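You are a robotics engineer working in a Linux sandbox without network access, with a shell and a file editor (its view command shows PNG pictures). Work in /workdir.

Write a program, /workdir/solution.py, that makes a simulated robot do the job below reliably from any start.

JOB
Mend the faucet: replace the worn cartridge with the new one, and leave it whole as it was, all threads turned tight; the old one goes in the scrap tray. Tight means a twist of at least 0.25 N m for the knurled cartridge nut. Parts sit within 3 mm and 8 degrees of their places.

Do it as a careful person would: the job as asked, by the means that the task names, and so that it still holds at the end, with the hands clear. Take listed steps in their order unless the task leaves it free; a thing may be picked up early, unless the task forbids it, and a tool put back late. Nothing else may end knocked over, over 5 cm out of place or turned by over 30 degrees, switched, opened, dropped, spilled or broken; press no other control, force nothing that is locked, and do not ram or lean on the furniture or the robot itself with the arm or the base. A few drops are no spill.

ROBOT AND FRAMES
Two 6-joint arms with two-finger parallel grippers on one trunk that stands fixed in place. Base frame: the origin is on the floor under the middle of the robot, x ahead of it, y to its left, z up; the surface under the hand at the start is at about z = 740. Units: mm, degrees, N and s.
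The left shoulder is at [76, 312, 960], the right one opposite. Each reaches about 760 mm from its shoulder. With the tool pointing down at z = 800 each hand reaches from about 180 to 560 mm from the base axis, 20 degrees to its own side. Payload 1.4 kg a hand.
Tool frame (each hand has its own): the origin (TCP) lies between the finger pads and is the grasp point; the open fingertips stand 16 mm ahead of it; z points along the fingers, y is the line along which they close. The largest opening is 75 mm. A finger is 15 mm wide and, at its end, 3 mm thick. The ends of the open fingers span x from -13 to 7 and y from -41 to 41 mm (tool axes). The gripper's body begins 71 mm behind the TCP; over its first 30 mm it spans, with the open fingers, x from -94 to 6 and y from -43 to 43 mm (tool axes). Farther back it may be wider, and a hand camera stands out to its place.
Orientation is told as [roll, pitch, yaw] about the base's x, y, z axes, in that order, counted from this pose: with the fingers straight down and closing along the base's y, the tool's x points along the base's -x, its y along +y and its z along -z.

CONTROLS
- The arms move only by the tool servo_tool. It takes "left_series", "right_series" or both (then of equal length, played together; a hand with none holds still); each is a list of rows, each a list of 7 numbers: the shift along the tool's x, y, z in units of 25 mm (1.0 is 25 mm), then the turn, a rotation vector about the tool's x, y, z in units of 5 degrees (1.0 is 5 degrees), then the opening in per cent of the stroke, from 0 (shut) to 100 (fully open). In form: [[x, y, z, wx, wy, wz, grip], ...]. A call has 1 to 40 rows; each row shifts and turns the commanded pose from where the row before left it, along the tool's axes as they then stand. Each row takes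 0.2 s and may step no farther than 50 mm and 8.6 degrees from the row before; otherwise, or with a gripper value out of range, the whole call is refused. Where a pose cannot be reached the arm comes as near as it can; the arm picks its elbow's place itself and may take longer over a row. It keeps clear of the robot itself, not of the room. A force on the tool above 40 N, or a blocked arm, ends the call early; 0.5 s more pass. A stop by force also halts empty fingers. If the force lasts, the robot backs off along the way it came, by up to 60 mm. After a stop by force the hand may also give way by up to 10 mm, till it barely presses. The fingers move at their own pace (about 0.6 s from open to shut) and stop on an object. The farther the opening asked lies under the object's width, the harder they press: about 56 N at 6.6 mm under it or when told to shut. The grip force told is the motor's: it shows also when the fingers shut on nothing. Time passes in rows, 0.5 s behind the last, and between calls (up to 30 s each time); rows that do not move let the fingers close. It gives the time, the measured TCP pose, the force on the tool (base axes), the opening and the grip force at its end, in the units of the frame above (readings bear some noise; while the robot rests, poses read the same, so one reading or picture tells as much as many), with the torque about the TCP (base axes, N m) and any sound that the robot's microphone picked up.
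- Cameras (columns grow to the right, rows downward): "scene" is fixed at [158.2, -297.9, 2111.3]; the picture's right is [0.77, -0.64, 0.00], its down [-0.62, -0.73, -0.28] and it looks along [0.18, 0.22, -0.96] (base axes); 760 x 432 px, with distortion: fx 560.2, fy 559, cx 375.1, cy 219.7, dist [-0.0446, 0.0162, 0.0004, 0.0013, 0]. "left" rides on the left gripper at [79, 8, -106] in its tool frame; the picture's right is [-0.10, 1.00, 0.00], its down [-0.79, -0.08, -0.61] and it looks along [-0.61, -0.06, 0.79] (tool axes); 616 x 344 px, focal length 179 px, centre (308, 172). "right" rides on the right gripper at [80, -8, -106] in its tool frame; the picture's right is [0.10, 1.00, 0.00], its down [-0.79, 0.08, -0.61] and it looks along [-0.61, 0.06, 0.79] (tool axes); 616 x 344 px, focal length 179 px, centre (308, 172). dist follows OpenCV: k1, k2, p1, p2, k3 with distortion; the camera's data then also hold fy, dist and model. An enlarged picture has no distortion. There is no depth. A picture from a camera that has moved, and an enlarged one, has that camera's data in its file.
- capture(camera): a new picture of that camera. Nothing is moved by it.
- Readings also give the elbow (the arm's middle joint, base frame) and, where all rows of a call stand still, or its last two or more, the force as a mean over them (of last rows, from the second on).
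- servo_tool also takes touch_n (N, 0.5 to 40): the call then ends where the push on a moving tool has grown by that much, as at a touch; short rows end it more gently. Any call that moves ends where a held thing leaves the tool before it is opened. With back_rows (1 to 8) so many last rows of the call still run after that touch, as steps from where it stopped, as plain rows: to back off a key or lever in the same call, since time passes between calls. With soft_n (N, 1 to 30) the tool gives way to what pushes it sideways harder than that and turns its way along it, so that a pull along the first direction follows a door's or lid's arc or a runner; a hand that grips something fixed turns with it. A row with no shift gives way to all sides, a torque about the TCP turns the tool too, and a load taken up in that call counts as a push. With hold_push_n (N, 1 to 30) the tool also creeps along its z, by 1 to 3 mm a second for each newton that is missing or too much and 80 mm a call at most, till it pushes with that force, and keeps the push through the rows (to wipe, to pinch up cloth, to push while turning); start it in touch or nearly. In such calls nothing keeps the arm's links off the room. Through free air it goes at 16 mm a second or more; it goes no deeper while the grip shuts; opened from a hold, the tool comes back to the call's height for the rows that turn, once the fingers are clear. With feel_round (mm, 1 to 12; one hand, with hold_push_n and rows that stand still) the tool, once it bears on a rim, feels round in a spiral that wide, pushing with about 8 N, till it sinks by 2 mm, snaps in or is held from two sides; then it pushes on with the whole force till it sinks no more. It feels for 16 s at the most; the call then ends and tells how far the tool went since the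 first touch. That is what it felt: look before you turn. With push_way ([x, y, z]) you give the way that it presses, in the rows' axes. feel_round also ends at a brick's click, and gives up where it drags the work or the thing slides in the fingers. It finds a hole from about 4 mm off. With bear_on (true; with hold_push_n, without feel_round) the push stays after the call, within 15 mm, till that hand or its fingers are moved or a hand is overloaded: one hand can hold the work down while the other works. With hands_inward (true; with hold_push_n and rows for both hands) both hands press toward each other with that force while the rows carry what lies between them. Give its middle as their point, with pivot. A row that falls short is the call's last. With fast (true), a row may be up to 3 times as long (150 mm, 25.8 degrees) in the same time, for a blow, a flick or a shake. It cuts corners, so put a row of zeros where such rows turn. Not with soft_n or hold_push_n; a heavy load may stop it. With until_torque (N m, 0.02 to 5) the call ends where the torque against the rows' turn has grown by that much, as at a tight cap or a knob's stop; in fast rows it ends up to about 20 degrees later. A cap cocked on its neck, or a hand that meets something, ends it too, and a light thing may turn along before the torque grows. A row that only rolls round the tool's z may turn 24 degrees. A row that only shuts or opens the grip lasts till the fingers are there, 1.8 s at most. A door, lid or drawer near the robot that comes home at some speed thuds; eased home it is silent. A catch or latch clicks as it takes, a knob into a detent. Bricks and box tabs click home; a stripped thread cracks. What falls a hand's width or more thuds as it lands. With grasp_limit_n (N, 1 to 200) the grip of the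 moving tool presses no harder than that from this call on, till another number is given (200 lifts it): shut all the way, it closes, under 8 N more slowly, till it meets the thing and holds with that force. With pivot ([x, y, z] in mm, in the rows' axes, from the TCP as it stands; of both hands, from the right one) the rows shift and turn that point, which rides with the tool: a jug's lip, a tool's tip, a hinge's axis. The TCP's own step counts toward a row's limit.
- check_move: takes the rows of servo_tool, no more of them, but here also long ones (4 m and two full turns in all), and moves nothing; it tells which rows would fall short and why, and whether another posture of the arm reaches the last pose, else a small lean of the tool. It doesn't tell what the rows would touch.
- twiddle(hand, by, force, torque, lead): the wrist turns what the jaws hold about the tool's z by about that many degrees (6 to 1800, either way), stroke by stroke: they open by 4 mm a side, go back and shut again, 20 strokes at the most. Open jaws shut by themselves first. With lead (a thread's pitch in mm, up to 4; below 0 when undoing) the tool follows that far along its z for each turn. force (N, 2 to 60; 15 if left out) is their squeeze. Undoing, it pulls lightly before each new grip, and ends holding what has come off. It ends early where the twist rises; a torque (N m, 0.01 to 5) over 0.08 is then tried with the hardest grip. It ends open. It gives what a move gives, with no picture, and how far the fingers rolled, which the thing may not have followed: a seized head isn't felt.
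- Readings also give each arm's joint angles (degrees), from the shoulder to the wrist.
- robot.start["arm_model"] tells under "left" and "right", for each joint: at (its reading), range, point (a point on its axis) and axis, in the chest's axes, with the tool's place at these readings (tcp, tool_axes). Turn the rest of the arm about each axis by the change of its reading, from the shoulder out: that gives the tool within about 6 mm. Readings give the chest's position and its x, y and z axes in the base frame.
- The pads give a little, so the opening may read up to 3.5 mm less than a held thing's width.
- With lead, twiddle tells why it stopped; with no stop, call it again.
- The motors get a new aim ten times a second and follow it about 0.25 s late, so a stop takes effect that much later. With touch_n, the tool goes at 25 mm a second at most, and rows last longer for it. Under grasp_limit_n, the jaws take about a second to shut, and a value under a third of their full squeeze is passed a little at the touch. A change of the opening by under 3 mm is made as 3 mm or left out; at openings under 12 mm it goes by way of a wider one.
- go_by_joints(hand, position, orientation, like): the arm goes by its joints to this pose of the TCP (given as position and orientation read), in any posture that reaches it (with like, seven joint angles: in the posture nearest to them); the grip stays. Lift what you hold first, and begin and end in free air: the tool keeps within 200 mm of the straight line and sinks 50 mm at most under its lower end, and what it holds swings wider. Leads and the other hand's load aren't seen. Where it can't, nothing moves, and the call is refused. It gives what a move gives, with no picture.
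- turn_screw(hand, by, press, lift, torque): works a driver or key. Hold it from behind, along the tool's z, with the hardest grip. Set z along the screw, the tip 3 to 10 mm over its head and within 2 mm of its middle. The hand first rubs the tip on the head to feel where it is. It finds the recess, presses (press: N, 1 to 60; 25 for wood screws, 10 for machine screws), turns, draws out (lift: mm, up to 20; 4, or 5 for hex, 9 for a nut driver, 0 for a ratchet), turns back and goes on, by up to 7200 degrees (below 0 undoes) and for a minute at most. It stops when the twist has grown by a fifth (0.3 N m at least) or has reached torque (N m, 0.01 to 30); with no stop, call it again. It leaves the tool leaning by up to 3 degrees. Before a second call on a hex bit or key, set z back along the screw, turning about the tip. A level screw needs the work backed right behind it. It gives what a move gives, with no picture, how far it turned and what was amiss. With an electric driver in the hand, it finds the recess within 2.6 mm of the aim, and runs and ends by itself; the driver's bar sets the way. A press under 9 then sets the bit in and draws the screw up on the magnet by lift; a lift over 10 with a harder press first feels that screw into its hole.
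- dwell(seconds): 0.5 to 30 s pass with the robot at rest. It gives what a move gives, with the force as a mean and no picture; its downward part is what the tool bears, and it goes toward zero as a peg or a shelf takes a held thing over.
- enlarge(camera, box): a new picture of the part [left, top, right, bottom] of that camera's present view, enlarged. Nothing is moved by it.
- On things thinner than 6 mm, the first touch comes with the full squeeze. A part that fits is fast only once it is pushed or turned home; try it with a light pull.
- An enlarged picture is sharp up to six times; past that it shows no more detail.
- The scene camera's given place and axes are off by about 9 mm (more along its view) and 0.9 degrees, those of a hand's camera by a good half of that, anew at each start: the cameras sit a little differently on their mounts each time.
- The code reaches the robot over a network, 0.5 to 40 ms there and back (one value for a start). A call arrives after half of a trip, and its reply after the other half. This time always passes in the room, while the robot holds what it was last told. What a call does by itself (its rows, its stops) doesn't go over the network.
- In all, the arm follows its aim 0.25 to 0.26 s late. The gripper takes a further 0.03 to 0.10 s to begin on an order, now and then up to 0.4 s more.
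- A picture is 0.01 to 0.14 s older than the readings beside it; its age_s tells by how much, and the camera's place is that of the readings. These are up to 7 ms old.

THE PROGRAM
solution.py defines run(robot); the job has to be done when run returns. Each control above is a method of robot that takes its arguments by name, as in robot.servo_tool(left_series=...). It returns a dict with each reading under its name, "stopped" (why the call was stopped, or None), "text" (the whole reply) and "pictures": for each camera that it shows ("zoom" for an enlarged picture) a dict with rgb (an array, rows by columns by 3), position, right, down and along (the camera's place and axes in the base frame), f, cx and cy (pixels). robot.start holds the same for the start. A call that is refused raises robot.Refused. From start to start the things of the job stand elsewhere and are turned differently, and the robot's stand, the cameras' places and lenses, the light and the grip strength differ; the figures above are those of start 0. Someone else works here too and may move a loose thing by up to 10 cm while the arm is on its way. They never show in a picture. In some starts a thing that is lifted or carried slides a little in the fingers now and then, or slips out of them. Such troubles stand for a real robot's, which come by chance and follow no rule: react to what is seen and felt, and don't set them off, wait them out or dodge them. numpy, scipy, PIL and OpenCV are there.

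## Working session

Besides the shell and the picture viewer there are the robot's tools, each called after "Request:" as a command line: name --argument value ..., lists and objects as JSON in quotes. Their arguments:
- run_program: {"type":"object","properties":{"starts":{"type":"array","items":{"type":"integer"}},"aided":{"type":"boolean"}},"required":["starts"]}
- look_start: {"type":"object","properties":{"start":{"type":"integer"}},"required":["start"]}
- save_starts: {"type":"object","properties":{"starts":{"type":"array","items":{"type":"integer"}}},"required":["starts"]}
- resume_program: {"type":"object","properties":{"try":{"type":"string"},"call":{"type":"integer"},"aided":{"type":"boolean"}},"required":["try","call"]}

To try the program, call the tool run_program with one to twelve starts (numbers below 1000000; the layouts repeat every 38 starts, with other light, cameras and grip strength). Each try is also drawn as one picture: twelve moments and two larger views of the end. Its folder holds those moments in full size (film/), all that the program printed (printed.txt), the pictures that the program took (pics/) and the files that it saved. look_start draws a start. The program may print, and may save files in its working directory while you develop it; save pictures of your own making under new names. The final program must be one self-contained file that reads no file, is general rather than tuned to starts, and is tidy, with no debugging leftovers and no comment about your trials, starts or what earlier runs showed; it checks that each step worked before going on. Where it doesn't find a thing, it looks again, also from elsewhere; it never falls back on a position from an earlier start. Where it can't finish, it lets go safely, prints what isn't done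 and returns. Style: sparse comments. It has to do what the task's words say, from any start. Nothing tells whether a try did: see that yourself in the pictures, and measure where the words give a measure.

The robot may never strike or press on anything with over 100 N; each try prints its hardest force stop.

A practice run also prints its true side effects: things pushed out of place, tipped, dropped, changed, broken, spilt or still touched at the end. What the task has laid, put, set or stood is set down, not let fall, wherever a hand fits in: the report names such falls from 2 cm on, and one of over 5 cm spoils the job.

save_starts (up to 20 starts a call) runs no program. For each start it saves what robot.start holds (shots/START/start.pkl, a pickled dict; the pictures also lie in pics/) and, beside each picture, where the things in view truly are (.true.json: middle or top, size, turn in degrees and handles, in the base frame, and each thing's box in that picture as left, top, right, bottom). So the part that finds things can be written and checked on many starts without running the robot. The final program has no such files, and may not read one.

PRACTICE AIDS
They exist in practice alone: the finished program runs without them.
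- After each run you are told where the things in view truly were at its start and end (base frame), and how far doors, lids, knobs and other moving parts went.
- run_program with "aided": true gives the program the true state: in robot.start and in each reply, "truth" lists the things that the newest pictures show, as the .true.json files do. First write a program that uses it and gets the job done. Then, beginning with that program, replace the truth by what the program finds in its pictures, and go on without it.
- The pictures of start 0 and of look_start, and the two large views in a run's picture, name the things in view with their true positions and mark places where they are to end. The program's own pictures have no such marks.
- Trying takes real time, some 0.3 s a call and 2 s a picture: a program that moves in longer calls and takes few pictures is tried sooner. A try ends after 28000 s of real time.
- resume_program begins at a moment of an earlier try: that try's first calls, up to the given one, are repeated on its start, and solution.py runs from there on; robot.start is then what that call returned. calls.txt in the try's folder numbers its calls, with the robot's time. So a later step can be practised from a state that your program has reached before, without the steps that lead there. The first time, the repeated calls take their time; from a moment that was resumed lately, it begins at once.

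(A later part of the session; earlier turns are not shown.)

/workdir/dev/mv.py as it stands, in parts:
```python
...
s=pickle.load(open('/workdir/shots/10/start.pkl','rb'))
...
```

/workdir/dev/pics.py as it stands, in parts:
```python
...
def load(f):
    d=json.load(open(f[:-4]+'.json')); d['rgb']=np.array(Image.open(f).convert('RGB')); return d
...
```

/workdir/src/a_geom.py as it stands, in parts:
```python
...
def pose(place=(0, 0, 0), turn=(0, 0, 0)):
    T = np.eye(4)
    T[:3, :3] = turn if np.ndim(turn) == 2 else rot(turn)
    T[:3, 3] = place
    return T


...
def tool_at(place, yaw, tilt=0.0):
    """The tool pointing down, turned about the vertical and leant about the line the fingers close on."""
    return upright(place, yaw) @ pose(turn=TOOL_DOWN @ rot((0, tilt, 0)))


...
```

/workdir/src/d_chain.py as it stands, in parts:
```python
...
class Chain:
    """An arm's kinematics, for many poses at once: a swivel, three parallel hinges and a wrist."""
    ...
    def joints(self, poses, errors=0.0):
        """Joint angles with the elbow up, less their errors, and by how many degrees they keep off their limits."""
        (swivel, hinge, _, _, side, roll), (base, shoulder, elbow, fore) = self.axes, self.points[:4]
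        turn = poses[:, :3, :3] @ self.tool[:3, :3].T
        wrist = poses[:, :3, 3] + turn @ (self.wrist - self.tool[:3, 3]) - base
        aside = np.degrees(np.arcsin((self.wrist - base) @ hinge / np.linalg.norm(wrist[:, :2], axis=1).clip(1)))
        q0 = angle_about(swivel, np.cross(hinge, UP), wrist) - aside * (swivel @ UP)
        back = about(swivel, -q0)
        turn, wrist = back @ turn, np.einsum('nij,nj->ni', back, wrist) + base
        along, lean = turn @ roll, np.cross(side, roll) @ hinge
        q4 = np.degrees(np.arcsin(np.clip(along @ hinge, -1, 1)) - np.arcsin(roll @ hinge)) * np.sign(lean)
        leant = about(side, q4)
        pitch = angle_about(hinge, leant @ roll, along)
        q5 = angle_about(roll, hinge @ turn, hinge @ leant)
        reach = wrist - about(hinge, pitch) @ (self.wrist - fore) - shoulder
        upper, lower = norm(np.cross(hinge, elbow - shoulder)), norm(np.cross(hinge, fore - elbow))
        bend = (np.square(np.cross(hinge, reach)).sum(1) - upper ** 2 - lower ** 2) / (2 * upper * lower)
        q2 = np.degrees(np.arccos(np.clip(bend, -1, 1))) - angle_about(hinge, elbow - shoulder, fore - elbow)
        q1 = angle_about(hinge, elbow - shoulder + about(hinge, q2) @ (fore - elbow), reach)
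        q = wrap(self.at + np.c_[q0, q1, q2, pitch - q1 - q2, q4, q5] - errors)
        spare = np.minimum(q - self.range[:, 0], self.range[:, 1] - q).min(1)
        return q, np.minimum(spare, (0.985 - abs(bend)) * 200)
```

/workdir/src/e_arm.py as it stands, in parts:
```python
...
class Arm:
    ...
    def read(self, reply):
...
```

View /workdir/start0/pics/000_scene.png

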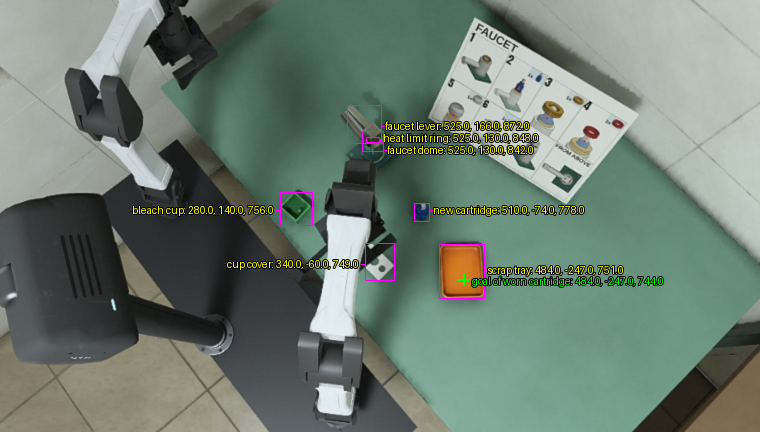

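```bash
cd /workdir && ls runs | tail -20 && cat dev/pics.py dev/lg.sh dev/mv.py && ls runs/030_start1 | head -20 && sh dev/lg.sh 030 2 0 2000 | head -150
```

```text
027_start3
027_start4
027_start5
027_start6
027_start7
028_start5
029_start5
030_start0
030_start1
030_start10
030_start13
030_start14
030_start15
030_start18
030_start2
030_start3
030_start4
030_start7
030_start9
031_start15
import sys,glob,os; sys.path.insert(0,'/workdir/dev')
from vt import *
# pics.py RUN START call,call,... [cols] [scale]   pictures taken at those calls, with the fits drawn in
def by_call(run,start):
    D=f'/workdir/runs/{run}_start{start}'
    calls=[l.split() for l in open(D+'/calls.txt')]
    n=[int(c[0]) for c in calls if c[-1]=='enlarge']
    fs=sorted(glob.glob(D+'/pics/*zoom.png'),key=lambda f:int(os.path.basename(f).split('_')[0]))
    return dict(zip(n,fs))
def load(f):
    d=json.load(open(f[:-4]+'.json')); d['rgb']=np.array(Image.open(f).convert('RGB')); return d
if __name__=='__main__':
    ims=[]
    k=float(sys.argv[3]) if len(sys.argv)>3 else 1
    for item in sys.argv[1].split('+'):
        run,start,cs=item.split(':'); m=by_call(run,start)
        try: dr=pickle.load(open(f'/workdir/runs/{run}_start{start}/dbg.pkl','rb'))['draw']
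        except Exception: dr=[]
        if '-' in cs: a,b=map(int,cs.split('-')); cs=[c for c in m if a<=c<=b]
        else: cs=[int(c) for c in cs.split(',')]
        for c in cs:
            im=cv2.resize(load(m[c])['rgb'],None,fx=k,fy=k,interpolation=cv2.INTER_AREA if k<1 else cv2.INTER_CUBIC); t=f'{start}:{c}'
            for i,d in enumerate([d for d in dr if d[0]==c]):
                t+=f' {d[1][:6]} {d[2]:.2f}'
                if not os.environ.get('RAW'):
                  for p in d[3]: cv2.circle(im,(int(((p[0]+.5)*k-.5)*16),int(((p[1]+.5)*k-.5)*16)),10,[(255,0,255),(0,255,255),(255,255,0)][i%3],-1,cv2.LINE_AA,4)
            cv2.putText(im,t,(4,14),cv2.FONT_HERSHEY_SIMPLEX,0.45,(255,255,0),1,cv2.LINE_AA); ims.append(im)
    sheet(ims,int(sys.argv[2]) if len(sys.argv)>2 else 3)
#!/bin/sh
# lg.sh RUN START FROM TO [grep -v pattern]
grep -v "route vias" /workdir/runs/$1_start$2/log.txt | awk -F'[][ ]+' -v a=${3:-0} -v b=${4:-99999} '$2>=a && $2<=b' | grep -Ev "${5:-zzzz}" | sed -E 's/ match [0-9.]* / /; s/  */ /g; s/^\[ ?([0-9]+) [0-9.]*\]/\1/; s/ n1 score / /; s/ cnt [0-9]+//; s/ d\[[^]]*\]//; s/\.0([],) ])/\1/g' | cut -c1-${W:-150}
import sys; sys.path.insert(0,'/workdir/dev')
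from vt import *
g=load_src('a_geom','b_vision','c_parts','d_chain')
s=pickle.load(open('/workdir/shots/10/start.pkl','rb'))
CH={k:g['Chain'](s['arm_model'][k],g['pose'](s['chest position'],np.transpose(s['chest axes']))) for k in ('left','right')}
def wrench(ch,q,tau):
    T=ch.poses(q[None])[0]; J=np.zeros((6,6))
    for j in range(6):
        T2=ch.poses((q+np.eye(6)[j]*0.01)[None])[0]
        J[:3,j]=(T2[:3,3]-T[:3,3])/1000/np.radians(0.01); J[3:,j]=g['Rotation'].from_matrix(T2[:3,:3]@T[:3,:3].T).as_rotvec()/np.radians(0.01)
    return np.linalg.solve(J.T,tau)
if __name__=='__main__':
  M=pickle.load(open(f'/workdir/runs/{sys.argv[1]}_start{sys.argv[2]}/dbg.pkl','rb'))['moves']
  for m in M:
    if int(sys.argv[3])<=m['call']<=int(sys.argv[4]):
        ch=CH[m['side']]; T=ch.poses(np.array([m['path'][-1],m['end']])); lag=m['path'][-1]+m['lead']-m['end']
        print(m['call'],'at',np.round(T[1,:3,3],1),'aim-at',np.round(T[0,:3,3]-T[1,:3,3],1),'rot',np.round(g['between'](T[1],T[0])[3:],1),'F',np.round(wrench(ch,m['end'],np.radians(lag)*[80,80,80,10,10,10]),1),m.get('force',''))
calls.txt
dbg.pkl
film
film.png
log.txt
pics
printed.txt
solution.py
0 ===== find the faucet, the new cartridge and the tray
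3 find_camera left 0.75
6 find_camera right 0.67
8 travel l (478.9,312.5,940.6 y0 t15) err [-2.15 0. -0.57]
10 sight l faucet True n4 score 0.57 -> (519.6,331.7,740 y-0.8 t0) 
10 find faucet
10 survey shift [ 7.14 19.24 0. ] tray (527.5,-87.5,740 y0 t0) new (428.8,166.2,740 y-45 t0)
10 ===== take the lever off
10 plan lever left (519.6,329.7,878.6 y89.2 t3) stops False
12 travel l (519.6,329.7,905.1 y89.2 t3) err [ 0.77 -0.87 1.56]
13 sight l faucet True 0.63 -> (519.7,331.7,740 y-0.8 t0) 
13 sight l lever True 0.76 -> (519.7,331.8,860.8 y-0.6 t2.5) TRUE [525, 366] foot 858 y0 t3
16 sight l faucet True 0.65 -> (519.6,331.7,740 y-0.8 t0) 
16 sight l lever True 0.73 -> (519.5,331.8,861.2 y-0.6 t2.3) TRUE [525, 366] foot 858 y0 t3
19 close_on lever True w 29.4 tool (519.4,328,881.7 y89 t2.4)
20 pick lever True
21 travel l (398.5,397.4,838 y60 t0) err [-0.52 1.33 -2.86]
22 sight_held lever True 0.74 -> (399.2,401,815.4 y-29.9 t0.2) TRUE [423, 431] foot 816 y-29 t1
30 lower (400,400,740 y-30 t0)
30 ===== take the dome off
30 plan dome left (520.3,328.8,845 y104.2 t0) stops False
32 travel l (520.3,328.8,906 y104.2 t0) err [ 0.22 1.37 -0.1 ]
33 sight l faucet True 0.68 -> (519.3,331.5,740 y-0.8 t0) 
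33 sight l dome True 0.69 -> (519.4,331.4,826 y-0.8 t0.4) TRUE [525, 330] foot 826 y0 t0
36 sight l faucet True 0.67 -> (519.1,331.9,740 y-0.8 t0) 
36 sight l dome True 0.69 -> (519.1,331.8,826.3 y-0.8 t0.1) TRUE [525, 330] foot 826 y0 t0
39 close_on dome True w 53.8 tool (519.2,329.2,840.9 y104.3 t0.2)
40 TEXT heard: pop
40 pick dome True
41 travel l (360.8,517.1,839 y105 t0) err [-0.81 -1.03 1.66]
42 sight_held dome True 0.72 -> (359.4,518.4,826.4 y-0.3 t1.4) TRUE [367, 518] foot 825 y0 t2
49 lower (360,520,740 y0 t0)
49 ===== take the ring off
49 plan ring left (519.8,329,861 y104.2 t0) stops False
51 travel l (519.8,329,905 y104.2 t0) err [-0.11 -0.36 0.71]
52 sight l faucet True 0.69 -> (519.1,331.7,740 y-0.8 t0) 
52 sight l ring True 0.73 -> (519.1,331.7,843.4 y-0.8 t0.4) TRUE [525, 330] foot 843 y0 t0
55 sight l faucet True 0.72 -> (519.1,331.7,740 y-0.8 t0) 
55 sight l ring True 0.76 -> (519.1,331.6,843.5 y-0.8 t0.5) TRUE [525, 330] foot 843 y0 t0
60 close_on ring False w 53.8 tool (519.1,328.9,905 y104 t0.5)
60 pick ring False
60 plan ring left (519.8,328.6,861.5 y104.2 t0.5) stops False
62 travel l (519.8,328.6,905 y104.2 t0.5) err [-0.66 0.62 1.11]
63 sight l faucet True 0.70 -> (519.2,331.7,740 y-0.8 t0) 
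63 sight l ring True 0.72 -> (519.2,331.5,843.9 y-0.8 t0.8) TRUE [525, 330] foot 843 y0 t0
66 sight l faucet True 0.73 -> (519.2,331.6,740 y-0.8 t0) 
66 sight l ring True 0.76 -> (519.3,331.4,844 y-0.8 t0.7) TRUE [525, 330] foot 843 y0 t0
71 close_on ring False w 53.8 tool (520.9,327.6,905.8 y104 t0.6)
71 pick ring False
71 plan ring left (520,328.2,861.9 y104.2 t0.7) stops False
73 travel l (520,328.2,905 y104.2 t0.7) err [ 0.64 -0.21 0.38]
74 sight l faucet True 0.70 -> (519,331.6,740 y-0.8 t0) 
74 sight l ring True 0.75 -> (519,331.3,844.3 y-0.8 t0.9) TRUE [525, 330] foot 843 y0 t0
77 sight l faucet True 0.71 -> (519.2,331.9,740 y-0.8 t0) 
77 sight l ring True 0.72 -> (519.2,331.5,844.2 y-0.8 t0.8) TRUE [525, 330] foot 843 y0 t0
82 close_on ring False w 53.3 tool (519.3,326.7,905.1 y104.6 t0.3)
82 pick ring False
82 plan ring left (520,328.3,862.2 y104.2 t0.8) stops False
84 travel l (520,328.3,905 y104.2 t0.8) err [-1.19 -1.13 -0.75]
85 sight l faucet True 0.71 -> (519.1,332,740 y-0.8 t0) 
85 sight l ring True 0.73 -> (519.2,331.5,844.5 y-0.8 t1) TRUE [525, 330] foot 843 y-4 t0
88 sight l faucet True 0.72 -> (519,332.3,740 y-0.8 t0) 
88 sight l ring True 0.75 -> (519,331.7,844.5 y-0.8 t0.8) TRUE [525, 330] foot 843 y-4 t0
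91 close_on ring True w 31.6 tool (520.5,327.5,862.6 y104 t0.6)
92 pick ring True
93 travel l (399.2,277.1,838 y75 t0) err [1.97 0.45 0.91]
94 sight_held ring True 0.72 -> (402.5,282.2,820.7 y-29.9 t0.5) TRUE [409, 281] foot 822 y-33 t1
102 lower (400,280,740 y-30 t0)
102 ===== undo the nut
104 travel l (518.9,329.3,905 y89.2 t0) err [1.46 1.89 0.76]
105 sight l faucet True 0.71 -> (519.3,332.1,740 y-0.8 t0) 
105 sight l nut True 0.76 -> (519.3,332,828.1 y-0.8 t0.2) TRUE [525, 330] foot 828 y-4 t0
109 sight l faucet True 0.66 -> (519.2,332,740 y-0.8 t0) 
113 screw turned 129 rose 2.4 torque [-0.18, -0.1, -0.09] w 47.2 off [-0.25 1.37 -8.85] TRUE [525, 330] foot 828 y125 t0
120 screw turned 129 rose 2.3 torque [-0.34, -0.38, -0.07] w 47 off [ 1.66 0.88 -7.32] TRUE [525, 330] foot 829 y-108 t0
127 screw turned 129 rose 1.3 torque [-0.22, -0.81, -0.06] w 46.8 off [ 1.11 0.81 -8.18] TRUE [525, 330] foot 830 y22 t0
131 sight l faucet True 0.67 -> (519.1,331.8,740 y-0.8 t0) 
135 screw turned 129 rose 2.4 torque [-0.18, -0.57, -0.06] w 47.3 off [-1.52 1.86 -8.47] TRUE [525, 330] foot 830 y152 t0
142 screw turned 130 rose 1.4 torque [-0.25, -0.21, -0.07] w 47.3 off [ 0.82 1.53 -8.89] TRUE [525, 330] foot 831 y-79 t0
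149 screw turned 130 rose 1.6 torque [-0.12, 0.09, -0.09] w 46.8 off [ 0.16 0.39 -8.87] TRUE [525, 330] foot 831 y49 t0
153 sight l faucet True 0.67 -> (519.2,331.7,740 y-0.8 t0) 
157 screw turned 129 rose 2.1 torque [-0.18, -0.74, -0.07] w 47 off [-1.19 2.09 -8.68] TRUE [525, 330] foot 832 y178 t0
164 screw turned 130 rose 1.8 torque [-0.11, -0.05, -0.1] w 47.3 off [-0.16 0.46 -8.62] TRUE [525, 330] foot 832 y-52 t0
171 screw turned 129 rose 2.1 torque [-0.32, -0.7, -0.04] w 47.3 off [-0.21 0.47 -8.44] TRUE [525, 330] foot 833 y77 t0
175 sight l faucet True 0.66 -> (519.3,331.6,740 y-0.8 t0) 
179 screw turned 130 rose 2 torque [-0.36, -0.51, -0.06] w 46.7 off [-1.88 1.65 -8.74] TRUE [525, 330] foot 833 y-154 t0
186 screw turned 129 rose 1.9 torque [-0.19, -0.48, -0.12] w 47 off [ 0.15 0.88 -8.57] TRUE [525, 330] foot 834 y-25 t0
193 screw turned 130 rose 6.4 torque [0.04, 0.07, -0.04] w 47.4 off [-0.55 0.58 -3.62] TRUE [525, 329] foot 839 y105 t1
198 turn 18.9 torque [0.05, 0.06, 0] yaw 89.4 z 851.2 w 70.4
200 ===== take the nut off
200 plan nut left (520.1,328.6,852.5 y104.2 t0.2) stops False
202 travel l (520.1,328.6,905 y104.2 t0.2) err [-0.05 0.42 -0.59]
203 sight l faucet True 0.71 -> (519.3,331.8,740 y-0.7 t0) 
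203 sight l nut True 0.76 -> (519.3,331.6,834.7 y-0.7 t0.4) TRUE [525, 330] foot 834 y106 t0
206 sight l faucet True 0.70 -> (519.3,331.7,740 y-0.8 t0) 
206 sight l nut True 0.77 -> (519.2,331.4,834.7 y-0.8 t0.4) TRUE [525, 330] foot 834 y106 t0
209 close_on nut True w 46.8 tool (519.8,328.7,852.8 y104.4 t0.5)
210 pick nut True
211 travel l (519.2,117.1,838 y75 t0) err [ 1.88 3.31 -3.12]
212 sight_held nut True 0.75 -> (521.8,123.3,816.8 y-29.5 t0.8) TRUE [527, 123] foot 816 y78 t0
220 lower (520,120,740 y-30 t0)
220 ===== put the worn cartridge in the scrap tray
220 plan worn cartridge left (520,328.8,857.5 y104.2 t0) stops True
222 travel l (520,328.8,900.5 y104.2 t0) err [0.31 1.11 0.77]
223 sight l faucet True 0.71 -> (519.4,332.1,740 y-0.8 t0) 
223 sight l worn cartridge True 0.71 -> (519.5,331.9,802.6 y-0.4 t0.1) TRUE [525, 331] foot 802 y2 t0
226 sight l faucet True 0.69 -> (519.4,331.5,740 y-0.8 t0) 
226 sight l worn cartridge True 0.67 -> (519.6,331.3,802.7 y-1.4 t0.2) TRUE [525, 331] foot 802 y2 t0
229 close_on worn cartridge True w 22.7 tool (520.3,328.3,857.3 y103.7 t0.2)
230 pick worn cartridge True
231 travel l (437.9,37.9,875.5 y45 t0) err [-0.66 3.26 0.38]
232 sight_held worn cartridge True 0.66 -> (439.5,43.5,821.5 y-58.7 t0.2) TRUE [445, 43] foot 821 y-57 t0
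240 lower (440,40,740 y-60 t0)
240 plan worn cartridge right (440.1,35.9,796.9 y75.3 t20) stops False
241 travel l (265,440,1015 y0 t0) err [0.64 1.07 1.86]
242 travel r (417.8,17.5,895.6 y45 t15) err [ 0.35 -1.7 0.63]
244 sight r worn cartridge True n4 score 0.74 -> (437.9,41.9,740 y-59.9 t0) TRUE [447, 39] foot 740 y-58 t0
244 find worn cartridge
244 plan worn cartridge right (433.9,38,796.9 y45.1 t20) stops False
246 travel r (433.9,38,876.9 y45.1 t20) err [-1.82 -1.52 -1.66]
247 sight r worn cartridge True 0.75 -> (437.1,41.6,740 y-60 t0) TRUE [447, 39] foot 740 y-58 t0
250 sight r worn cartridge True 0.72 -> (437,42.1,740 y-59.2 t0) TRUE [447, 39] foot 740 y-58 t0
253 close_on worn cartridge True w 22.8 tool (431.5,38.5,795.6 y45.7 t19.9)
254 pick worn cartridge True
255 travel r (495,-96.2,895.6 y15 t15) err [-0.41 -0.06 -1.68]
257 sight r scrap tray True 0.63 -> (521.1,-102.2,740 y-2.3 t0) TRUE [525, -100] foot 740 y90 t0
257 find scrap tray
258 travel r (515.7,-103.4,880.9 y12.7 t20) err [-1.07 0.66 -0.32]
259 sight_held worn cartridge True 0.62 -> (521.1,-101.3,825.3 y-91.8 t0.6) TRUE [527, -101] foot 826 y-90 t1
259 sight r scrap tray True 0.62 -> (518.8,-101.9,740 y-1.9 t0) TRUE [525, -100] foot 740 y90 t0
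267 lower (518.8,-101.9,744 y-91.9 t0)
267 ===== put the new cartridge in
267 plan new cartridge left (430.2,168.8,795.5 y-120 t0) stops False
268 travel r (265,-440,1015 y0 t0) err [ 0.59 -1.18 2.45]
269 travel l (428.8,166.2,900 y-105 t0) err [1.88 1.56 1.93]
271 sight l new cartridge True n4 score 0.65 -> (430,160.1,740 y40.2 t0) TRUE [436, 160] foot 740 y-46 t0
271 find new cartridge
272 sight l new cartridge True 0.65 -> (429.8,160.6,740 y40.1 t0) TRUE [436, 160] foot 740 y-46 t0
273 travel l (429.8,160.6,900 y-45 t0) err [ 1.05 0.15 -0.9 ]
274 sight l new cartridge True 0.63 -> (429.1,163.3,740 y43.2 t0) TRUE [436, 160] foot 740 y-46 t0
274 find_lug (429.1,163.3,740 y-46.8 t0) TRUE [436, 160] foot 740 y-46 t0
274 plan new cartridge left (426.1,166.4,796.5 y-46.8 t10) stops False
276 travel l (426.1,166.4,876.5 y-46.8 t10) err [ 2.25 -1.48 0.67]
277 sight l new cartridge True 0.71 -> (428.5,163.9,740 y-46.5 t0) TRUE [436, 160] foot 740 y-46 t0
280 sight l new cartridge True 0.69 -> (428.7,162.9,740 y-47.2 t0) TRUE [436, 160] foot 740 y-46 t0
283 close_on new cartridge True w 23 tool (425.5,166.8,796.1 y-47.3 t10.2)
284 pick new cartridge True
285 travel l (515.1,331.6,901.5 y-0.8 t10) err [ 0.86 -0.49 -1.64]
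286 sight_held new cartridge True 0.66 -> (521.8,331.1,844.5 y-0.7 t0.1) TRUE [527, 328] foot 843 y0 t1
286 sight l faucet True 0.63 -> (519.7,331.9,740 y-0.7 t0) 
```

```bash
cd /workdir && cat dev/vt.py && cat > /tmp/play.py <<'E'
import pickle,glob,numpy as np
np.set_printoptions(precision=2,suppress=True,linewidth=200)
D=[]
for f in glob.glob('/workdir/runs/030_*/dbg.pkl'):
    M=[m for m in pickle.load(open(f,'rb'))['moves'] if m['side']=='left' and m['free'] and not m['stopped'] and not(m['held'] is None and m['grip']==0)]
    seq=[]
    for m in M:
        need=m['lead']+m['path'][-1]-m['end']
        d=(m['lead']>0).astype(int)
        P=np.vstack([m['start'],m['path']]); 
        mv=abs(m['end']-m['start'])
        seq.append((need,d,mv,len(m['path'])))
    D.append(seq)
nom=np.zeros((2,6))
for lo,hi in (0.15,1),(1,4),(4,15),(15,400):
  for k in 0,1:
    print(lo,hi,k,[ '%.2f±%.2f'%(np.median(v),1.48*np.median(abs(v-np.median(v)))) for j in range(6) for v in [np.array([s[0][j] for q in D for s in q if s[1][j]==k and lo<s[2][j]<hi])]])
for k in 0,1:
    for j in range(6): nom[k,j]=np.median([s[0][j] for q in D for s in q if s[1][j]==k and s[2][j]>0.15])
print(nom)
for g,back,clip in (0,0,.5),(0.05,0,.5),(0.1,0,.5),(0.1,0,.25),(0.15,0.02,.3),(0.2,0.05,.3),(0.3,0,.5),(0.3,0.1,.5):
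    E=[[] for _ in range(6)]
    for q in D:
        p=nom.copy()
        for need,d,mv,n in q:
            for j in range(6):
                if mv[j]>0.15:
                    e=need[j]-p[d[j],j]; E[j].append(e); p[d[j],j]+=g*np.clip(e,-clip,clip)+back*(nom[d[j],j]-p[d[j],j])
    print(g,back,clip,np.array([np.mean(abs(np.array(e))) for e in E])*10)
E
python3 /tmp/play.py; python3 dev/mv.py 030 2 53 60
```

```text
import sys,json,glob,os,pickle,time
import numpy as np, cv2
from PIL import Image
np.set_printoptions(precision=2,suppress=True,linewidth=200)
def load_src(*names):
    g={}
    exec(compile(''.join(open(f'/workdir/src/{n}.py').read() for n in names),'src','exec'),g); return g
def shot(run,n):
    f=glob.glob(f'/workdir/runs/{run}*/pics/{n:03d}_*.png')[0]
    d=json.load(open(f[:-4]+'.json')); d['rgb']=np.array(Image.open(f).convert('RGB')); return d
def campose(d):
    T=np.eye(4); T[:3,:3]=np.array([d['right'],d['down'],d['along']]).T
    u,_,v=np.linalg.svd(T[:3,:3]); T[:3,:3]=u@v; T[:3,3]=d['position']; return T
def draw(pic,items,k=2,text=''):
    im=cv2.resize(pic.rgb.astype(np.uint8),None,fx=k,fy=k,interpolation=cv2.INTER_CUBIC)
    cols=[(255,0,255),(0,255,255),(255,255,0),(255,128,0)]
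    for i,u in enumerate(items):
        for p in u: cv2.circle(im,(int(((p[0]+.5)*k-.5)*16),int(((p[1]+.5)*k-.5)*16)),int(10*k),cols[i%4],-1,cv2.LINE_AA,4)
    cv2.putText(im,text,(4,16),cv2.FONT_HERSHEY_SIMPLEX,0.5,(255,255,0),1,cv2.LINE_AA)
    return im
def sheet(ims,cols=2,out='/tmp/m.png'):
    h=max(i.shape[0] for i in ims); w=max(i.shape[1] for i in ims)
    W=np.zeros((h*((len(ims)+cols-1)//cols),w*cols,3),np.uint8)
    for k,i in enumerate(ims): W[k//cols*h:k//cols*h+i.shape[0],k%cols*w:k%cols*w+i.shape[1]]=i
    Image.fromarray(W).save(out)
0.15 1 0 ['-0.17±0.15', '-1.03±0.37', '-0.61±0.52', '-0.34±0.36', '-0.29±0.19', '-0.30±0.26']
0.15 1 1 ['0.12±0.15', '0.62±0.29', '0.54±0.62', '0.33±0.32', '0.24±0.17', '0.18±0.20']
1 4 0 ['-0.18±0.20', '-0.97±0.35', '-0.53±0.57', '-0.26±0.32', '-0.41±0.21', '-0.38±0.22']
1 4 1 ['0.21±0.29', '0.56±0.30', '0.35±0.54', '0.26±0.47', '0.31±0.16', '0.31±0.19']
4 15 0 ['-0.22±0.14', '-1.00±0.39', '-0.49±0.46', '-0.40±0.34', '-0.39±0.18', '-0.29±0.24']
4 15 1 ['0.26±0.23', '0.60±0.31', '0.51±0.46', '0.29±0.31', '0.30±0.20', '0.21±0.16']
15 400 0 ['-0.30±0.17', '-0.90±0.38', '-0.42±0.64', '-0.39±0.35', '-0.43±0.16', '-0.44±0.29']
15 400 1 ['0.25±0.16', '0.54±0.32', '0.54±0.49', '0.34±0.38', '0.65±0.12', '0.31±0.25']
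[[-0.19 -1.01 -0.55 -0.35 -0.31 -0.33]
 [ 0.16  0.59  0.51  0.3   0.26  0.22]]
0 0 0.5 [1.38 2.98 4.75 3.12 1.6  2.04]
0.05 0 0.5 [1.34 2.73 4.36 2.94 1.5  1.9 ]
0.1 0 0.5 [1.33 2.59 4.2  2.91 1.46 1.84]
0.1 0 0.25 [1.32 2.69 4.34 2.93 1.47 1.87]
0.15 0.02 0.3 [1.31 2.56 4.23 2.91 1.43 1.81]
0.2 0.05 0.3 [1.3  2.5  4.19 2.89 1.41 1.78]
0.3 0 0.5 [1.32 2.38 4.02 2.92 1.41 1.76]
0.3 0.1 0.5 [1.29 2.38 4.04 2.88 1.39 1.74]
53 at [524.3 325.8 905.5] aim-at [-0.3 -1.5 -1.2] rot [-0.2  0.   0.2] F [16.4  1.3  4.3 -0.2  4.1 -0.6] 
54 at [524.9 324.9 865.7] aim-at [-0.8 -0.5 -0.4] rot [ 0.1 -0.1  0.1] F [-8.3 -1.8 -4.8  0.2 -2.2  0.3] 
56 at [523.9 325.4 856.9] aim-at [ 0.5 -0.8  2.9] rot [ 0.1  0.1 -0.1] F [ 1.8 -0.6 -1.3  0.1  0.4 -0. ] 
60 at [523.6 325.2 903.6] aim-at [0.5 0.5 0.3] rot [-0.1 -0.  -0.1] F [13.2  1.4  7.5 -0.1  3.4 -0.5] 
```

```bash
cd /workdir && cat >> /tmp/play.py <<'E'
print('centre/width')
c0=nom.mean(0); w0=(nom[1]-nom[0])/2
for g1,g2,clip in (0.3,0.0,.6),(0.3,0.1,.6),(0.5,0.1,.6),(0.5,0.2,.6),(0.3,0.3,.6),(0.1,0.3,.6),(0.7,0.1,.6),(0.5,0.3,1),(0.25,0.25,1):
    E=[[] for _ in range(6)]
    for q in D:
        c=c0.copy(); w=w0.copy()
        for need,d,mv,n in q:
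            for j in range(6):
                if mv[j]>0.15:
                    s=2*d[j]-1; e=need[j]-(c[j]+s*w[j]); E[j].append(e); e=np.clip(e,-clip,clip); c[j]+=g1*e; w[j]+=g2*e*s
    print(g1,g2,clip,np.array([np.mean(abs(np.array(e))) for e in E])*10)
for q in D[:4]:
  print('j2',' '.join('%s%.1f(%d,%.0f)'%('-+'[s[1][2]],s[0][2],s[3],s[2][2]) for s in q[:60] if s[2][2]>0.15))
E
python3 /tmp/play.py | tail -14
```

```text
centre/width
0.3 0.0 0.6 [1.29 2.39 3.96 2.95 1.49 1.78]
0.3 0.1 0.6 [1.31 2.32 3.94 2.92 1.44 1.76]
0.5 0.1 0.6 [1.35 2.36 4.01 3.02 1.51 1.83]
0.5 0.2 0.6 [1.37 2.42 4.1  3.1  1.53 1.86]
0.3 0.3 0.6 [1.34 2.43 4.12 3.08 1.47 1.84]
0.1 0.3 0.6 [1.34 2.51 4.17 3.02 1.43 1.82]
0.7 0.1 0.6 [1.43 2.45 4.14 3.17 1.61 1.94]
0.5 0.3 1 [1.39 2.57 4.32 3.27 1.56 1.94]
0.25 0.25 1 [1.32 2.41 4.1  3.04 1.44 1.8 ]
j2 --0.6(9,8) --0.2(22,10) +0.4(5,3) +0.1(3,0) +-0.0(20,1) --1.3(1,1) +0.4(10,5) --0.5(8,6) -0.1(15,3) +0.4(1,0) +0.7(8,8) +0.3(3,2) +0.7(13,33) +0.3(1,0) +1.1(10,4) --0.3(8,5) -0.1(13,33) +1.2(1,0) +0.7(7,7) +0.6(3,1) +0.8(15,47) --0.1(1,0) +0.8(10,6) --0.2(8,6) --0.3(17,46) --0.0(1,1) +1.0(9,9) +1.3(1,0) --0.0(1,0) --0.0(1,0) +0.8(1,0) --0.3(1,0) --0.1(2,1) --0.7(1,1) --1.0(1,0) --0.6(1,1) --0.9(2,1) --0.6(6,8) +-0.1(1,1) --1.5(1,1) +-0.1(8,7) +0.0(3,1) +0.2(17,2) +0.4(2,0) +0.7(10,5) -0.6(8,7) +0.2(14,9) +0.4(7,6) +0.6(3,1) +0.4(9,13) +0.3(4,6) +-0.1(10,8) --0.3(8,8) --0.0(11,36)
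j2 --0.5(15,47) +0.6(19,4) --0.8(2,1) +1.0(5,4) +-0.4(3,2) +0.2(15,38) +0.3(10,5) --0.5(8,5) --0.8(20,59) --0.6(1,0) +0.5(8,18) +0.4(3,1) -2.1(2,6) +-0.4(9,20) +0.1(3,1) +0.5(13,28) +-0.1(1,1) +0.5(10,7) --1.2(8,7) -1.3(13,31) +0.6(1,4) +-0.3(7,15) +0.4(3,1) +0.5(17,65) +0.1(10,6) --0.1(8,6) -0.5(17,68) +-0.5(1,4) +0.4(9,17) +1.5(2,0) +0.9(2,1) +0.7(2,1) -0.8(1,1) +1.0(2,2) +1.6(2,0) -1.8(2,1) +2.1(2,1) +0.4(2,0) +1.5(3,2) +2.0(2,1) +1.0(6,16) +2.8(2,1) +4.3(2,3) +1.8(8,19) +1.1(3,2) +0.1(3,0) +0.7(1,2) +-0.0(2,2) +2.7(2,3) +2.8(1,0) +2.4(1,3) +1.4(1,4) +0.8(2,4) +2.2(8,17) +3.1(6,20)
j2 --0.8(14,2) +0.3(29,6) --0.2(2,1) +0.5(5,4) +0.5(3,0) +-0.1(11,25) +0.1(10,5) --0.8(8,5) --0.2(10,25) +1.0(1,0) +0.1(8,9) +0.4(3,0) +0.2(16,9) +0.4(10,5) --0.9(8,5) +0.3(10,9) --0.5(1,0) +0.5(7,6) +0.5(3,1) -1.0(10,52) +0.4(1,2) +0.1(10,9) -1.1(8,10) +-0.2(13,51) --0.4(1,1) +0.9(9,7) +0.6(2,2) +0.3(2,0) --0.4(2,0) +0.6(1,0) --0.1(2,0) --0.7(2,0) --0.2(2,1) --0.7(2,0) --0.8(2,1) --0.7(2,0) --0.6(6,7) --0.9(2,1) +0.1(8,7) +0.0(3,1) +0.9(16,13) +0.8(10,5) --0.6(8,6) --0.7(13,13) +0.2(7,5) +-0.0(3,0) --0.8(10,18) +-0.2(15,15) --0.1(21,4) --0.6(3,6) --0.1(1,1) +0.7(10,8)
j2 --0.2(15,34) --0.4(21,11) --0.7(1,1) +1.0(5,4) +0.1(3,2) +0.2(12,41) --0.7(1,0) +0.6(10,5) --0.7(8,5) --1.8(12,47) --0.2(1,3) +0.4(8,14) +0.1(3,1) --1.4(3,1) --0.7(1,1) +0.1(1,0) --1.7(1,1) --0.5(1,1) +0.5(1,0) --0.5(1,1) +-0.6(1,1) --1.6(1,0) --0.1(1,1) --0.5(1,0) +-0.0(1,0) --0.2(1,1) +-0.1(1,0) --0.6(1,0) --1.1(1,0) +0.3(1,0) --0.4(1,1) +-0.0(1,0) --0.4(1,0) +-0.5(1,1) --0.8(1,1) --0.3(1,0) -0.9(1,0) +0.3(2,1) --0.4(1,1) +1.4(1,1) +1.1(1,0) +0.0(2,2) --1.0(1,0) --1.3(1,0) -0.2(1,2)
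```

```bash
cd /workdir && grep -h -E "TEXT|STOP|REFUSED" runs/030_*/log.txt | sed -E 's/^\[[^]]*\] *//; s/[0-9]+(\.[0-9]+)?/N/g' | sort | uniq -c | sort -rn | head -20; cat runs/030_*/printed.txt | sort | uniq -c | sort -rn | head -30; tail -n 3 runs/030_start{0,4,10}/log.txt
```

```text
     21 STOP stopped in row N (left hand): the torque grew by the amount asked; the commanded pose is now the measured one
     14 TEXT heard: pop
      7 STOP stopped in row N (left hand): the held thing left the tool; the commanded pose is now the measured one
      6 TEXT heard: snap
     11 put the dome on: the dome does not snap on
      5 The faucet is mended.
      4 put the new cartridge in: the lug of the new cartridge was not seen
      4 put the new cartridge in: the arm cannot reach that far
      3 take the dome off: the dome could not be picked up
      3 put the new cartridge in: the new cartridge was not found
      3 Not done: put the new cartridge in; put the nut on; tighten the nut; put the ring on; put the dome on; put the lever on
      2 take the nut off: the arm cannot reach that far
      2 take the dome off: the arm cannot reach that far
      2 Not done: put the dome on; put the lever on
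      1 tighten the nut: the nut does not get tight
      1 take the nut off: the nut could not be picked up
      1 take the nut off: no hand can bring the nut where it has to go
      1 put the new cartridge in: the new cartridge sticks 5 mm short of its seat
      1 put the new cartridge in: the new cartridge sticks 4 mm short of its seat
      1 put the new cartridge in: the new cartridge slipped out of the fingers
      1 put the lever on: the lever sticks 5 mm short of its seat
      1 calls 811 pics 96 real 1372 cpu 59
      1 calls 734 pics 94 real 1310 cpu 69
      1 calls 723 pics 81 real 1237 cpu 57
      1 calls 586 pics 79 real 1092 cpu 54
      1 calls 560 pics 74 real 1000 cpu 49
      1 calls 553 pics 71 real 987 cpu 46
      1 calls 526 pics 68 real 933 cpu 44
      1 calls 336 pics 51 real 640 cpu 38
      1 calls 330 pics 87 real 584 cpu 43
      1 calls 282 pics 56 real 544 cpu 39
      1 calls 241 pics 33 real 484 cpu 32
      1 calls 164 pics 34 real 217 cpu 39
      1 Not done: take the nut off; put the worn cartridge in the scrap tray; put the new cartridge in; put the nut on; tighten the nut; put the ring on; put the dome on; put the lever on
==> runs/030_start0/log.txt <==
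[ 811 1268.6] travel l (265.0,440.0,1015.0 y0.0 t0.0) err [ 0.77 -4.27  3.75]
[ 811 1268.6] play [[-0.27 -1.15 -0.39 -0.87 -0.11 -0.26]
 [ 0.13  0.47  1.28  0.04  0.2   0.09]] errors [ 1.99  0.78 -1.15  3.05  2.19 -0.34 -0.01 -0.   -0.    0.    0.02 -0.  ] [ 0.04  0.17 -0.09  1.86  0.3   0.6   0.   -0.   -0.    0.   -0.   -0.  ]

==> runs/030_start4/log.txt <==
[ 241  406.6] travel l (265.0,440.0,1015.0 y0.0 t0.0) err [-2.76 -6.64 -3.06]
[ 241  406.6] play [[-0.59 -2.12  1.11 -0.07 -0.42 -0.48]
 [-0.03 -0.45  1.32  0.59  0.11 -0.04]] errors [ 1.41 -0.88  1.34 -1.19  1.6  -0.4  -0.   -0.    0.01 -0.    0.   -0.  ] [0. 0. 0. 0. 0. 0. 0. 0. 0. 0. 0. 0.]

==> runs/030_start10/log.txt <==
[ 164  172.1] travel l (265.0,440.0,1015.0 y0.0 t0.0) err [ 2.    3.18 -0.73]
[ 164  172.1] play [[-0.12 -0.75 -0.65 -0.31 -0.25 -0.22]
 [ 0.06  0.51  0.57  0.64  0.03  0.25]] errors [-0.93 -0.57  0.77 -0.58 -2.48  1.1   0.   -0.   -0.   -0.    0.    0.  ] [0. 0. 0. 0. 0. 0. 0. 0. 0. 0. 0. 0.]
```

```bash
cd /workdir && grep -B3 -A2 "left the tool" runs/030_*/log.txt | grep -v "route vias" | cut -c6-190 | sed -E 's/\/log.txt//; s/  +/ /g'
```

```text
030_start0-[ 645 1021.2] sight l nut True n1 score 0.79 match 0.79 cnt 86 d[-0.04 -0.01 0.05 -0.02 -0.15 -0. ] -> (514.0,120.9,828.0 y-15.7 t1.0) TRUE [525.0, 130.0] foot 828
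030_start0-[ 649 1027.7] sight l faucet True n1 score 0.70 match 0.70 cnt 377 d[ 0.62 1.45 -0.67 0.23 -0.08 -0.01] -> (514.4,120.9,740.0 y-0.7 t0.0) 
030_start0-[ 653 1037.0] screw turned -124 rose -1.7 torque [-0.13, -0.07, 0.79] w 47.5 off [-3.33 2.41 9.05] TRUE [525.0, 130.0] foot 828.0 y90 t0
030_start0:[ 660 1051.6] STOP stopped in row 14 (left hand): the held thing left the tool; the commanded pose is now the measured one
030_start0-[ 660 1051.6] screw turned -80 rose 0.9 torque [-0.01, 0.0, -0.06] w 0.0 off [0. 0. 0.] TRUE [525.0, 130.0] foot 828.0 y90 t0
030_start0-[ 663 1055.5] turn 15.6 torque [-0.01, -0.01, -0.05] yaw -22.6 z 849.7 w 70.4

030_start1-[ 440 738.9] turn -1.5 torque [0.02, -0.05, 0.1] yaw -15.8 z 849.6 w 47.3
030_start1-[ 441 740.0] turn -1.5 torque [0.06, -0.05, 0.11] yaw -17.3 z 849.6 w 47.3
030_start1-[ 448 754.0] screw turned -124 rose -2.4 torque [-0.04, -0.08, 0.73] w 46.8 off [-3.31 1.75 8.1 ] TRUE [425.0, 330.0] foot 828.0 y-33 t0
030_start1:[ 455 770.5] STOP stopped in row 17 (left hand): the held thing left the tool; the commanded pose is now the measured one
030_start1-[ 455 770.5] screw turned -91 rose 4.8 torque [-0.06, 0.6, 0.13] w 9.4 off [0. 0. 0.] TRUE [425.0, 330.0] foot 828.0 y-45 t0
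030_start1-[ 458 774.5] turn 24.9 torque [0.0, 0.04, -0.05] yaw 4.5 z 851.0 w 70.2

030_start15-[ 415 673.4] sight l faucet True n1 score 0.68 match 0.68 cnt 373 d[ 1.59 1.52 -0.14 0.19 -0.1 0.21] -> (414.1,278.4,740.0 y2.7 t0.0) 
030_start15-[ 419 682.3] screw turned -129 rose -1.1 torque [-0.12, -0.2, 0.08] w 47.2 off [-1.9 -0.88 9.1 ] TRUE [425.0, 280.0] foot 828.0 y-152 t0
030_start15-[ 426 696.9] screw turned -126 rose -1.6 torque [-0.04, -0.12, 0.51] w 47.2 off [-4.76 5.15 8.69] TRUE [425.0, 280.0] foot 828.0 y108 t0
030_start15:[ 433 711.2] STOP stopped in row 14 (left hand): the held thing left the tool; the commanded pose is now the measured one
030_start15-[ 433 711.2] screw turned -79 rose -2.1 torque [0.0, -0.06, 0.02] w 0.0 off [0. 0. 0.] TRUE [425.0, 280.0] foot 828.0 y107 t0
030_start15-[ 436 715.0] turn 14.0 torque [0.0, -0.02, -0.02] yaw -5.6 z 846.0 w 69.8

030_start18-[ 219 376.7] sight l new cartridge True n1 score 0.74 match 0.74 cnt 211 d[-0.69 2.62 0.77 0.09 0.28 -0.64] -> (583.5,151.2,740.0 y176.0 t0.0) TRUE [590.0, 1
030_start18-[ 222 380.2] sight l new cartridge True n1 score 0.73 match 0.74 cnt 210 d[-0.81 1.46 0.57 0.14 0.26 -1.01] -> (583.3,150.5,740.0 y175.0 t0.0) TRUE [590.0, 1
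030_start18-[ 225 384.1] close_on new cartridge True w 22.8 tool (577.0,152.9,796.3 y-19.9 t19.5)
030_start18:[ 226 387.2] STOP stopped in row 13 (left hand): the held thing left the tool; the commanded pose is now the measured one
030_start18-[ 226 387.2] pick TROUBLE the new cartridge slipped out of the fingers
030_start18-[ 226 387.2] fit TROUBLE the new cartridge slipped out of the fingers

030_start2-[ 508 812.0] turn -1.5 torque [0.32, -0.17, 0.06] yaw -17.1 z 846.8 w 47.3
030_start2-[ 509 813.2] turn -1.5 torque [0.23, 0.06, 0.06] yaw -18.6 z 847.3 w 47.3
030_start2-[ 516 827.2] screw turned -125 rose -1.4 torque [-0.19, 0.3, 0.78] w 46.7 off [-5.84 2.87 8.29] TRUE [525.0, 330.0] foot 828.0 y80 t0
030_start2:[ 523 842.9] STOP stopped in row 21 (left hand): the held thing left the tool; the commanded pose is now the measured one
030_start2-[ 523 842.9] screw turned -125 rose -0.5 torque [-0.01, -0.02, 0.01] w 0.0 off [0. 0. 0.] TRUE [525.0, 330.0] foot 828.0 y80 t0
030_start2-[ 527 848.0] sight l faucet True n1 score 0.69 match 0.72 cnt 349 d[-0.72 2.75 0.5 0.22 0.14 0.14] -> (521.3,332.4,740.0 y-0.5 t0.0) 

030_start7-[ 381 664.8] screw turned -130 rose -1.8 torque [-0.24, 0.47, 0.05] w 47.3 off [ 4.76 -4.04 8.66] TRUE [525.0, 230.0] foot 828.0 y140 t0
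030_start7-[ 388 679.9] screw turned -123 rose -1.9 torque [-0.09, 0.25, 1.08] w 47.2 off [ 1.8 -2.23 8.5 ] TRUE [525.0, 230.0] foot 828.0 y120 t0
030_start7-[ 392 687.4] sight l faucet True n1 score 0.73 match 0.73 cnt 391 d[ 0.36 0.92 0.54 0.04 -0.1 0.41] -> (515.5,226.0,740.0 y-3.0 t0.0) 
030_start7:[ 396 694.9] STOP stopped in row 15 (left hand): the held thing left the tool; the commanded pose is now the measured one
030_start7-[ 396 694.9] screw turned -82 rose 4.5 torque [0.11, 0.52, 0.04] w 9.7 off [0. 0. 0.] TRUE [525.0, 230.0] foot 828.0 y120 t0
030_start7-[ 399 698.6] turn 17.7 torque [0.01, -0.01, -0.04] yaw -10.3 z 849.8 w 70.3

030_start9-[ 377 655.5] sight l faucet True n1 score 0.66 match 0.66 cnt 358 d[ 0.11 0.97 1.22 0.31 -0.12 -0.08] -> (472.4,174.6,740.0 y-0.2 t0.0) 
030_start9-[ 381 663.6] screw turned -129 rose -0.2 torque [-0.03, 0.25, 0.09] w 46.6 off [-0.53 -1.11 9.08] TRUE [475.0, 180.0] foot 829.0 y145 t0
030_start9-[ 388 678.8] screw turned -130 rose -0.8 torque [-0.08, 0.38, 0.09] w 47.4 off [-1.1 -0.53 8.84] TRUE [475.0, 180.0] foot 828.0 y15 t0
030_start9:[ 395 693.6] STOP stopped in row 20 (left hand): the held thing left the tool; the commanded pose is now the measured one
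030_start9-[ 395 693.6] screw turned -119 rose 0.6 torque [-0.04, -0.01, 0.0] w 0.0 off [0. 0. 0.] TRUE [475.0, 180.0] foot 828.0 y-30 t0
030_start9-[ 399 698.6] sight l faucet True n1 score 0.68 match 0.68 cnt 350 d[ 3.04 0.93 2.31 0.11 -0.48 0.1 ] -> (472.8,174.5,740.0 y-0.2 t0.0) 
```

```bash
cd /workdir && cat > /tmp/reach.py <<'E'
import sys; sys.path.insert(0,'/workdir/dev')
from vt import *
src=''.join(open(f'/workdir/src/{n}.py').read() for n in ('a_geom','b_vision','c_parts','d_chain'))
src=src.replace("return q, np.minimum(spare, (0.985 - abs(bend)) * 200)","return q, spare, bend, upper, lower")
g={}; exec(src,g); globals().update({k:v for k,v in g.items() if not k.startswith('__')})
s=pickle.load(open('/workdir/shots/10/start.pkl','rb'))
CH={k:Chain(s['arm_model'][k],pose(s['chest position'],np.transpose(s['chest axes']))) for k in ('left','right')}
ch=CH['left']; print(ch.range, ch.at)
for name,xy,z in ('far',(525,130),905),('far low',(525,130),845),('mid',(525,330),905),('near',(425,330),905),('near low',(425,330),845),('c1',(650,248),876),('c2',(645,97),876):
    print(name)
    for tilt in (0,-5,-10,-15,-20,-30,-40,-50):
        if name[0]!='c' and tilt<-20: continue
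        yaws=np.arange(-120,121,30)
        q,sp,b,u,l=ch.joints(np.array([tool_at((*xy,z),y,tilt) for y in yaws]))
        print('  ',tilt,' '.join('%3.0f/%3.0f'%(a,(0.985-c)*u*l/(u+l)) for a,c in zip(sp,b)))
print(u,l)
E
python3 /tmp/reach.py
```

```text
[[-148.  173.]
 [ -88.  118.]
 [   2.  175.]
 [ -88.   88.]
 [   2.  178.]
 [-118.  118.]] [24.16  4.05 92.38 83.34 89.38 23.9 ]
far
   0   3/ 10  -9/-11  -8/-29  -8/-37  -8/-36  -8/-23  -9/ -4   6/ 16 -19/ 34
   -5   0/  6  -8/ -4  -5/-13  -4/-18  -4/-17  -6/-11  -5/ -1   1/ 10 -20/ 19
   -10  -3/  3   1/  2   5/  2   7/  1   6/  1   4/  2  -0/  2  -5/  3 -21/  4
   -15  -9/ -1   7/  9  17/ 17  22/ 21  21/ 20  14/ 14   2/  5 -15/ -4 -23/-11
   -20 -14/ -5  11/ 15  26/ 31  33/ 40  31/ 38  22/ 27   4/  8 -17/-12 -25/-27
far low
   0  17/ 28   8/  7  -2/-11  -2/-19  -2/-18  -2/ -5  12/ 14  13/ 34 -19/ 52
   -5  15/ 25  14/ 14  11/  5   8/  0   9/  1  12/  8  14/ 18  11/ 28 -20/ 37
   -10  13/ 21  18/ 21  22/ 20  24/ 20  23/ 20  21/ 20  16/ 21   9/ 22 -21/ 22
   -15  10/ 18  22/ 27  30/ 35  35/ 39  34/ 38  28/ 33  18/ 24   6/ 15 -23/  7
   -20   7/ 13  25/ 34  38/ 50  45/ 58  43/ 56  34/ 45  19/ 27   0/  7 -25/ -9
mid
   0  -1/ 50  11/ 31   4/ 12  -9/ -3  -9/ -9  -9/ -6   2/  7   9/ 26   7/ 45
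   -5  -3/ 40  10/ 30   9/ 20   8/ 12   7/  9   8/ 11   9/ 18  10/ 27   5/ 38
   -10  -5/ 29   9/ 29  14/ 28  18/ 28  19/ 28  18/ 28  15/ 28  10/ 29   3/ 29
   -15  -7/ 19   8/ 27  18/ 36  26/ 43  29/ 46  27/ 44  20/ 38  10/ 29  -0/ 21
   -20 -10/  8   6/ 25  22/ 44  34/ 58  38/ 64  35/ 60  25/ 48  10/ 30  -6/ 12
near
   0  -1/122  25/108  23/ 92  21/ 81  20/ 76  21/ 78  23/ 88  25/103   9/118
   -5  -3/114  25/107  26/ 99  27/ 93  27/ 90  27/ 91  26/ 97  25/104   7/112
   -10  -5/106  24/105  29/105  33/104  34/104  33/104  30/105  25/105   4/106
   -15  -8/ 97  23/104  31/111  38/116  41/118  40/117  34/113  25/106   2/ 99
   -20 -10/ 88  20/102  34/116  44/128  48/132  46/130  37/120  25/106  -1/ 92
near low
   0  -1/140  30/126  35/110  33/ 99  32/ 94  33/ 96  35/106  37/121   9/136
   -5  -3/132  28/125  38/117  39/111  40/108  39/110  39/115  37/122   7/130
   -10  -5/124  26/124  41/123  45/123  47/123  46/123  43/123  35/124   4/124
   -15  -8/116  23/122  44/129  51/135  54/137  52/136  46/131  33/125   2/118
   -20 -10/107  20/120  47/135  57/146  61/150  59/148  50/139  30/125  -1/111
c1
   0  -4/-66  -3/-91  -3/-115  -3/-131  -2/-135  -3/-126  -3/-107  -4/-82  -4/-58
   -5  -6/-75  -3/-88  -0/-101   1/-109   2/-111   1/-107  -1/-97  -4/-84  -7/-72
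   -10  -8/-85  -3/-86   2/-87   5/-88   6/-88   4/-87   1/-87  -5/-86 -10/-85
   -15 -10/-96  -3/-84   4/-73   9/-66  11/-64   8/-68   2/-77  -5/-88 -12/-99
   -20 -13/-107  -3/-83   7/-60  12/-45  12/-41  12/-49   4/-67  -6/-91 -15/-114
   -30 -18/-130  -3/-82  12/-35  12/ -5  27/  2  12/-13   7/-49  -8/-99 -22/-143
   -40 -24/-155  -4/-82  12/-11  54/ 32  61/ 42  47/ 21  11/-32 -12/-108 -29/-174
   -50 -31/-180  -6/-85  39/ 12  66/ 65  75/ 77  58/ 52  12/-16 -17/-120 -36/-205
c2
   0  -3/-107  -2/-134  -2/-156  -2/-167  -2/-165  -2/-150  -3/-127  -3/-100 -18/-78
   -5  -4/-112  -1/-125   1/-137   2/-143   2/-142   1/-134  -2/-122  -5/-108 -19/-97
   -10  -5/-116   0/-117   4/-118   7/-118   6/-118   3/-118  -1/-117  -6/-116 -21/-115
   -15  -6/-121   2/-109   8/-99  11/-94  11/-95   6/-102  -1/-113  -8/-125 -22/-134
   -20  -7/-127   3/-102  11/-81  12/-70  12/-72   9/-86  -0/-108 -10/-134 -24/-154
   -30 -11/-140   5/-87  12/-45  12/-25  12/-28  12/-55   1/-101 -15/-153 -28/-193
   -40 -15/-154   8/-74  12/-12  43/ 16  39/ 12  12/-26   1/-96 -20/-175 -33/-232
   -50 -21/-172  11/-63  45/ 19  67/ 53  64/ 47  25/  1   1/-93 -27/-198 -41/-270
263.96411797460866 252.22672499183963
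```

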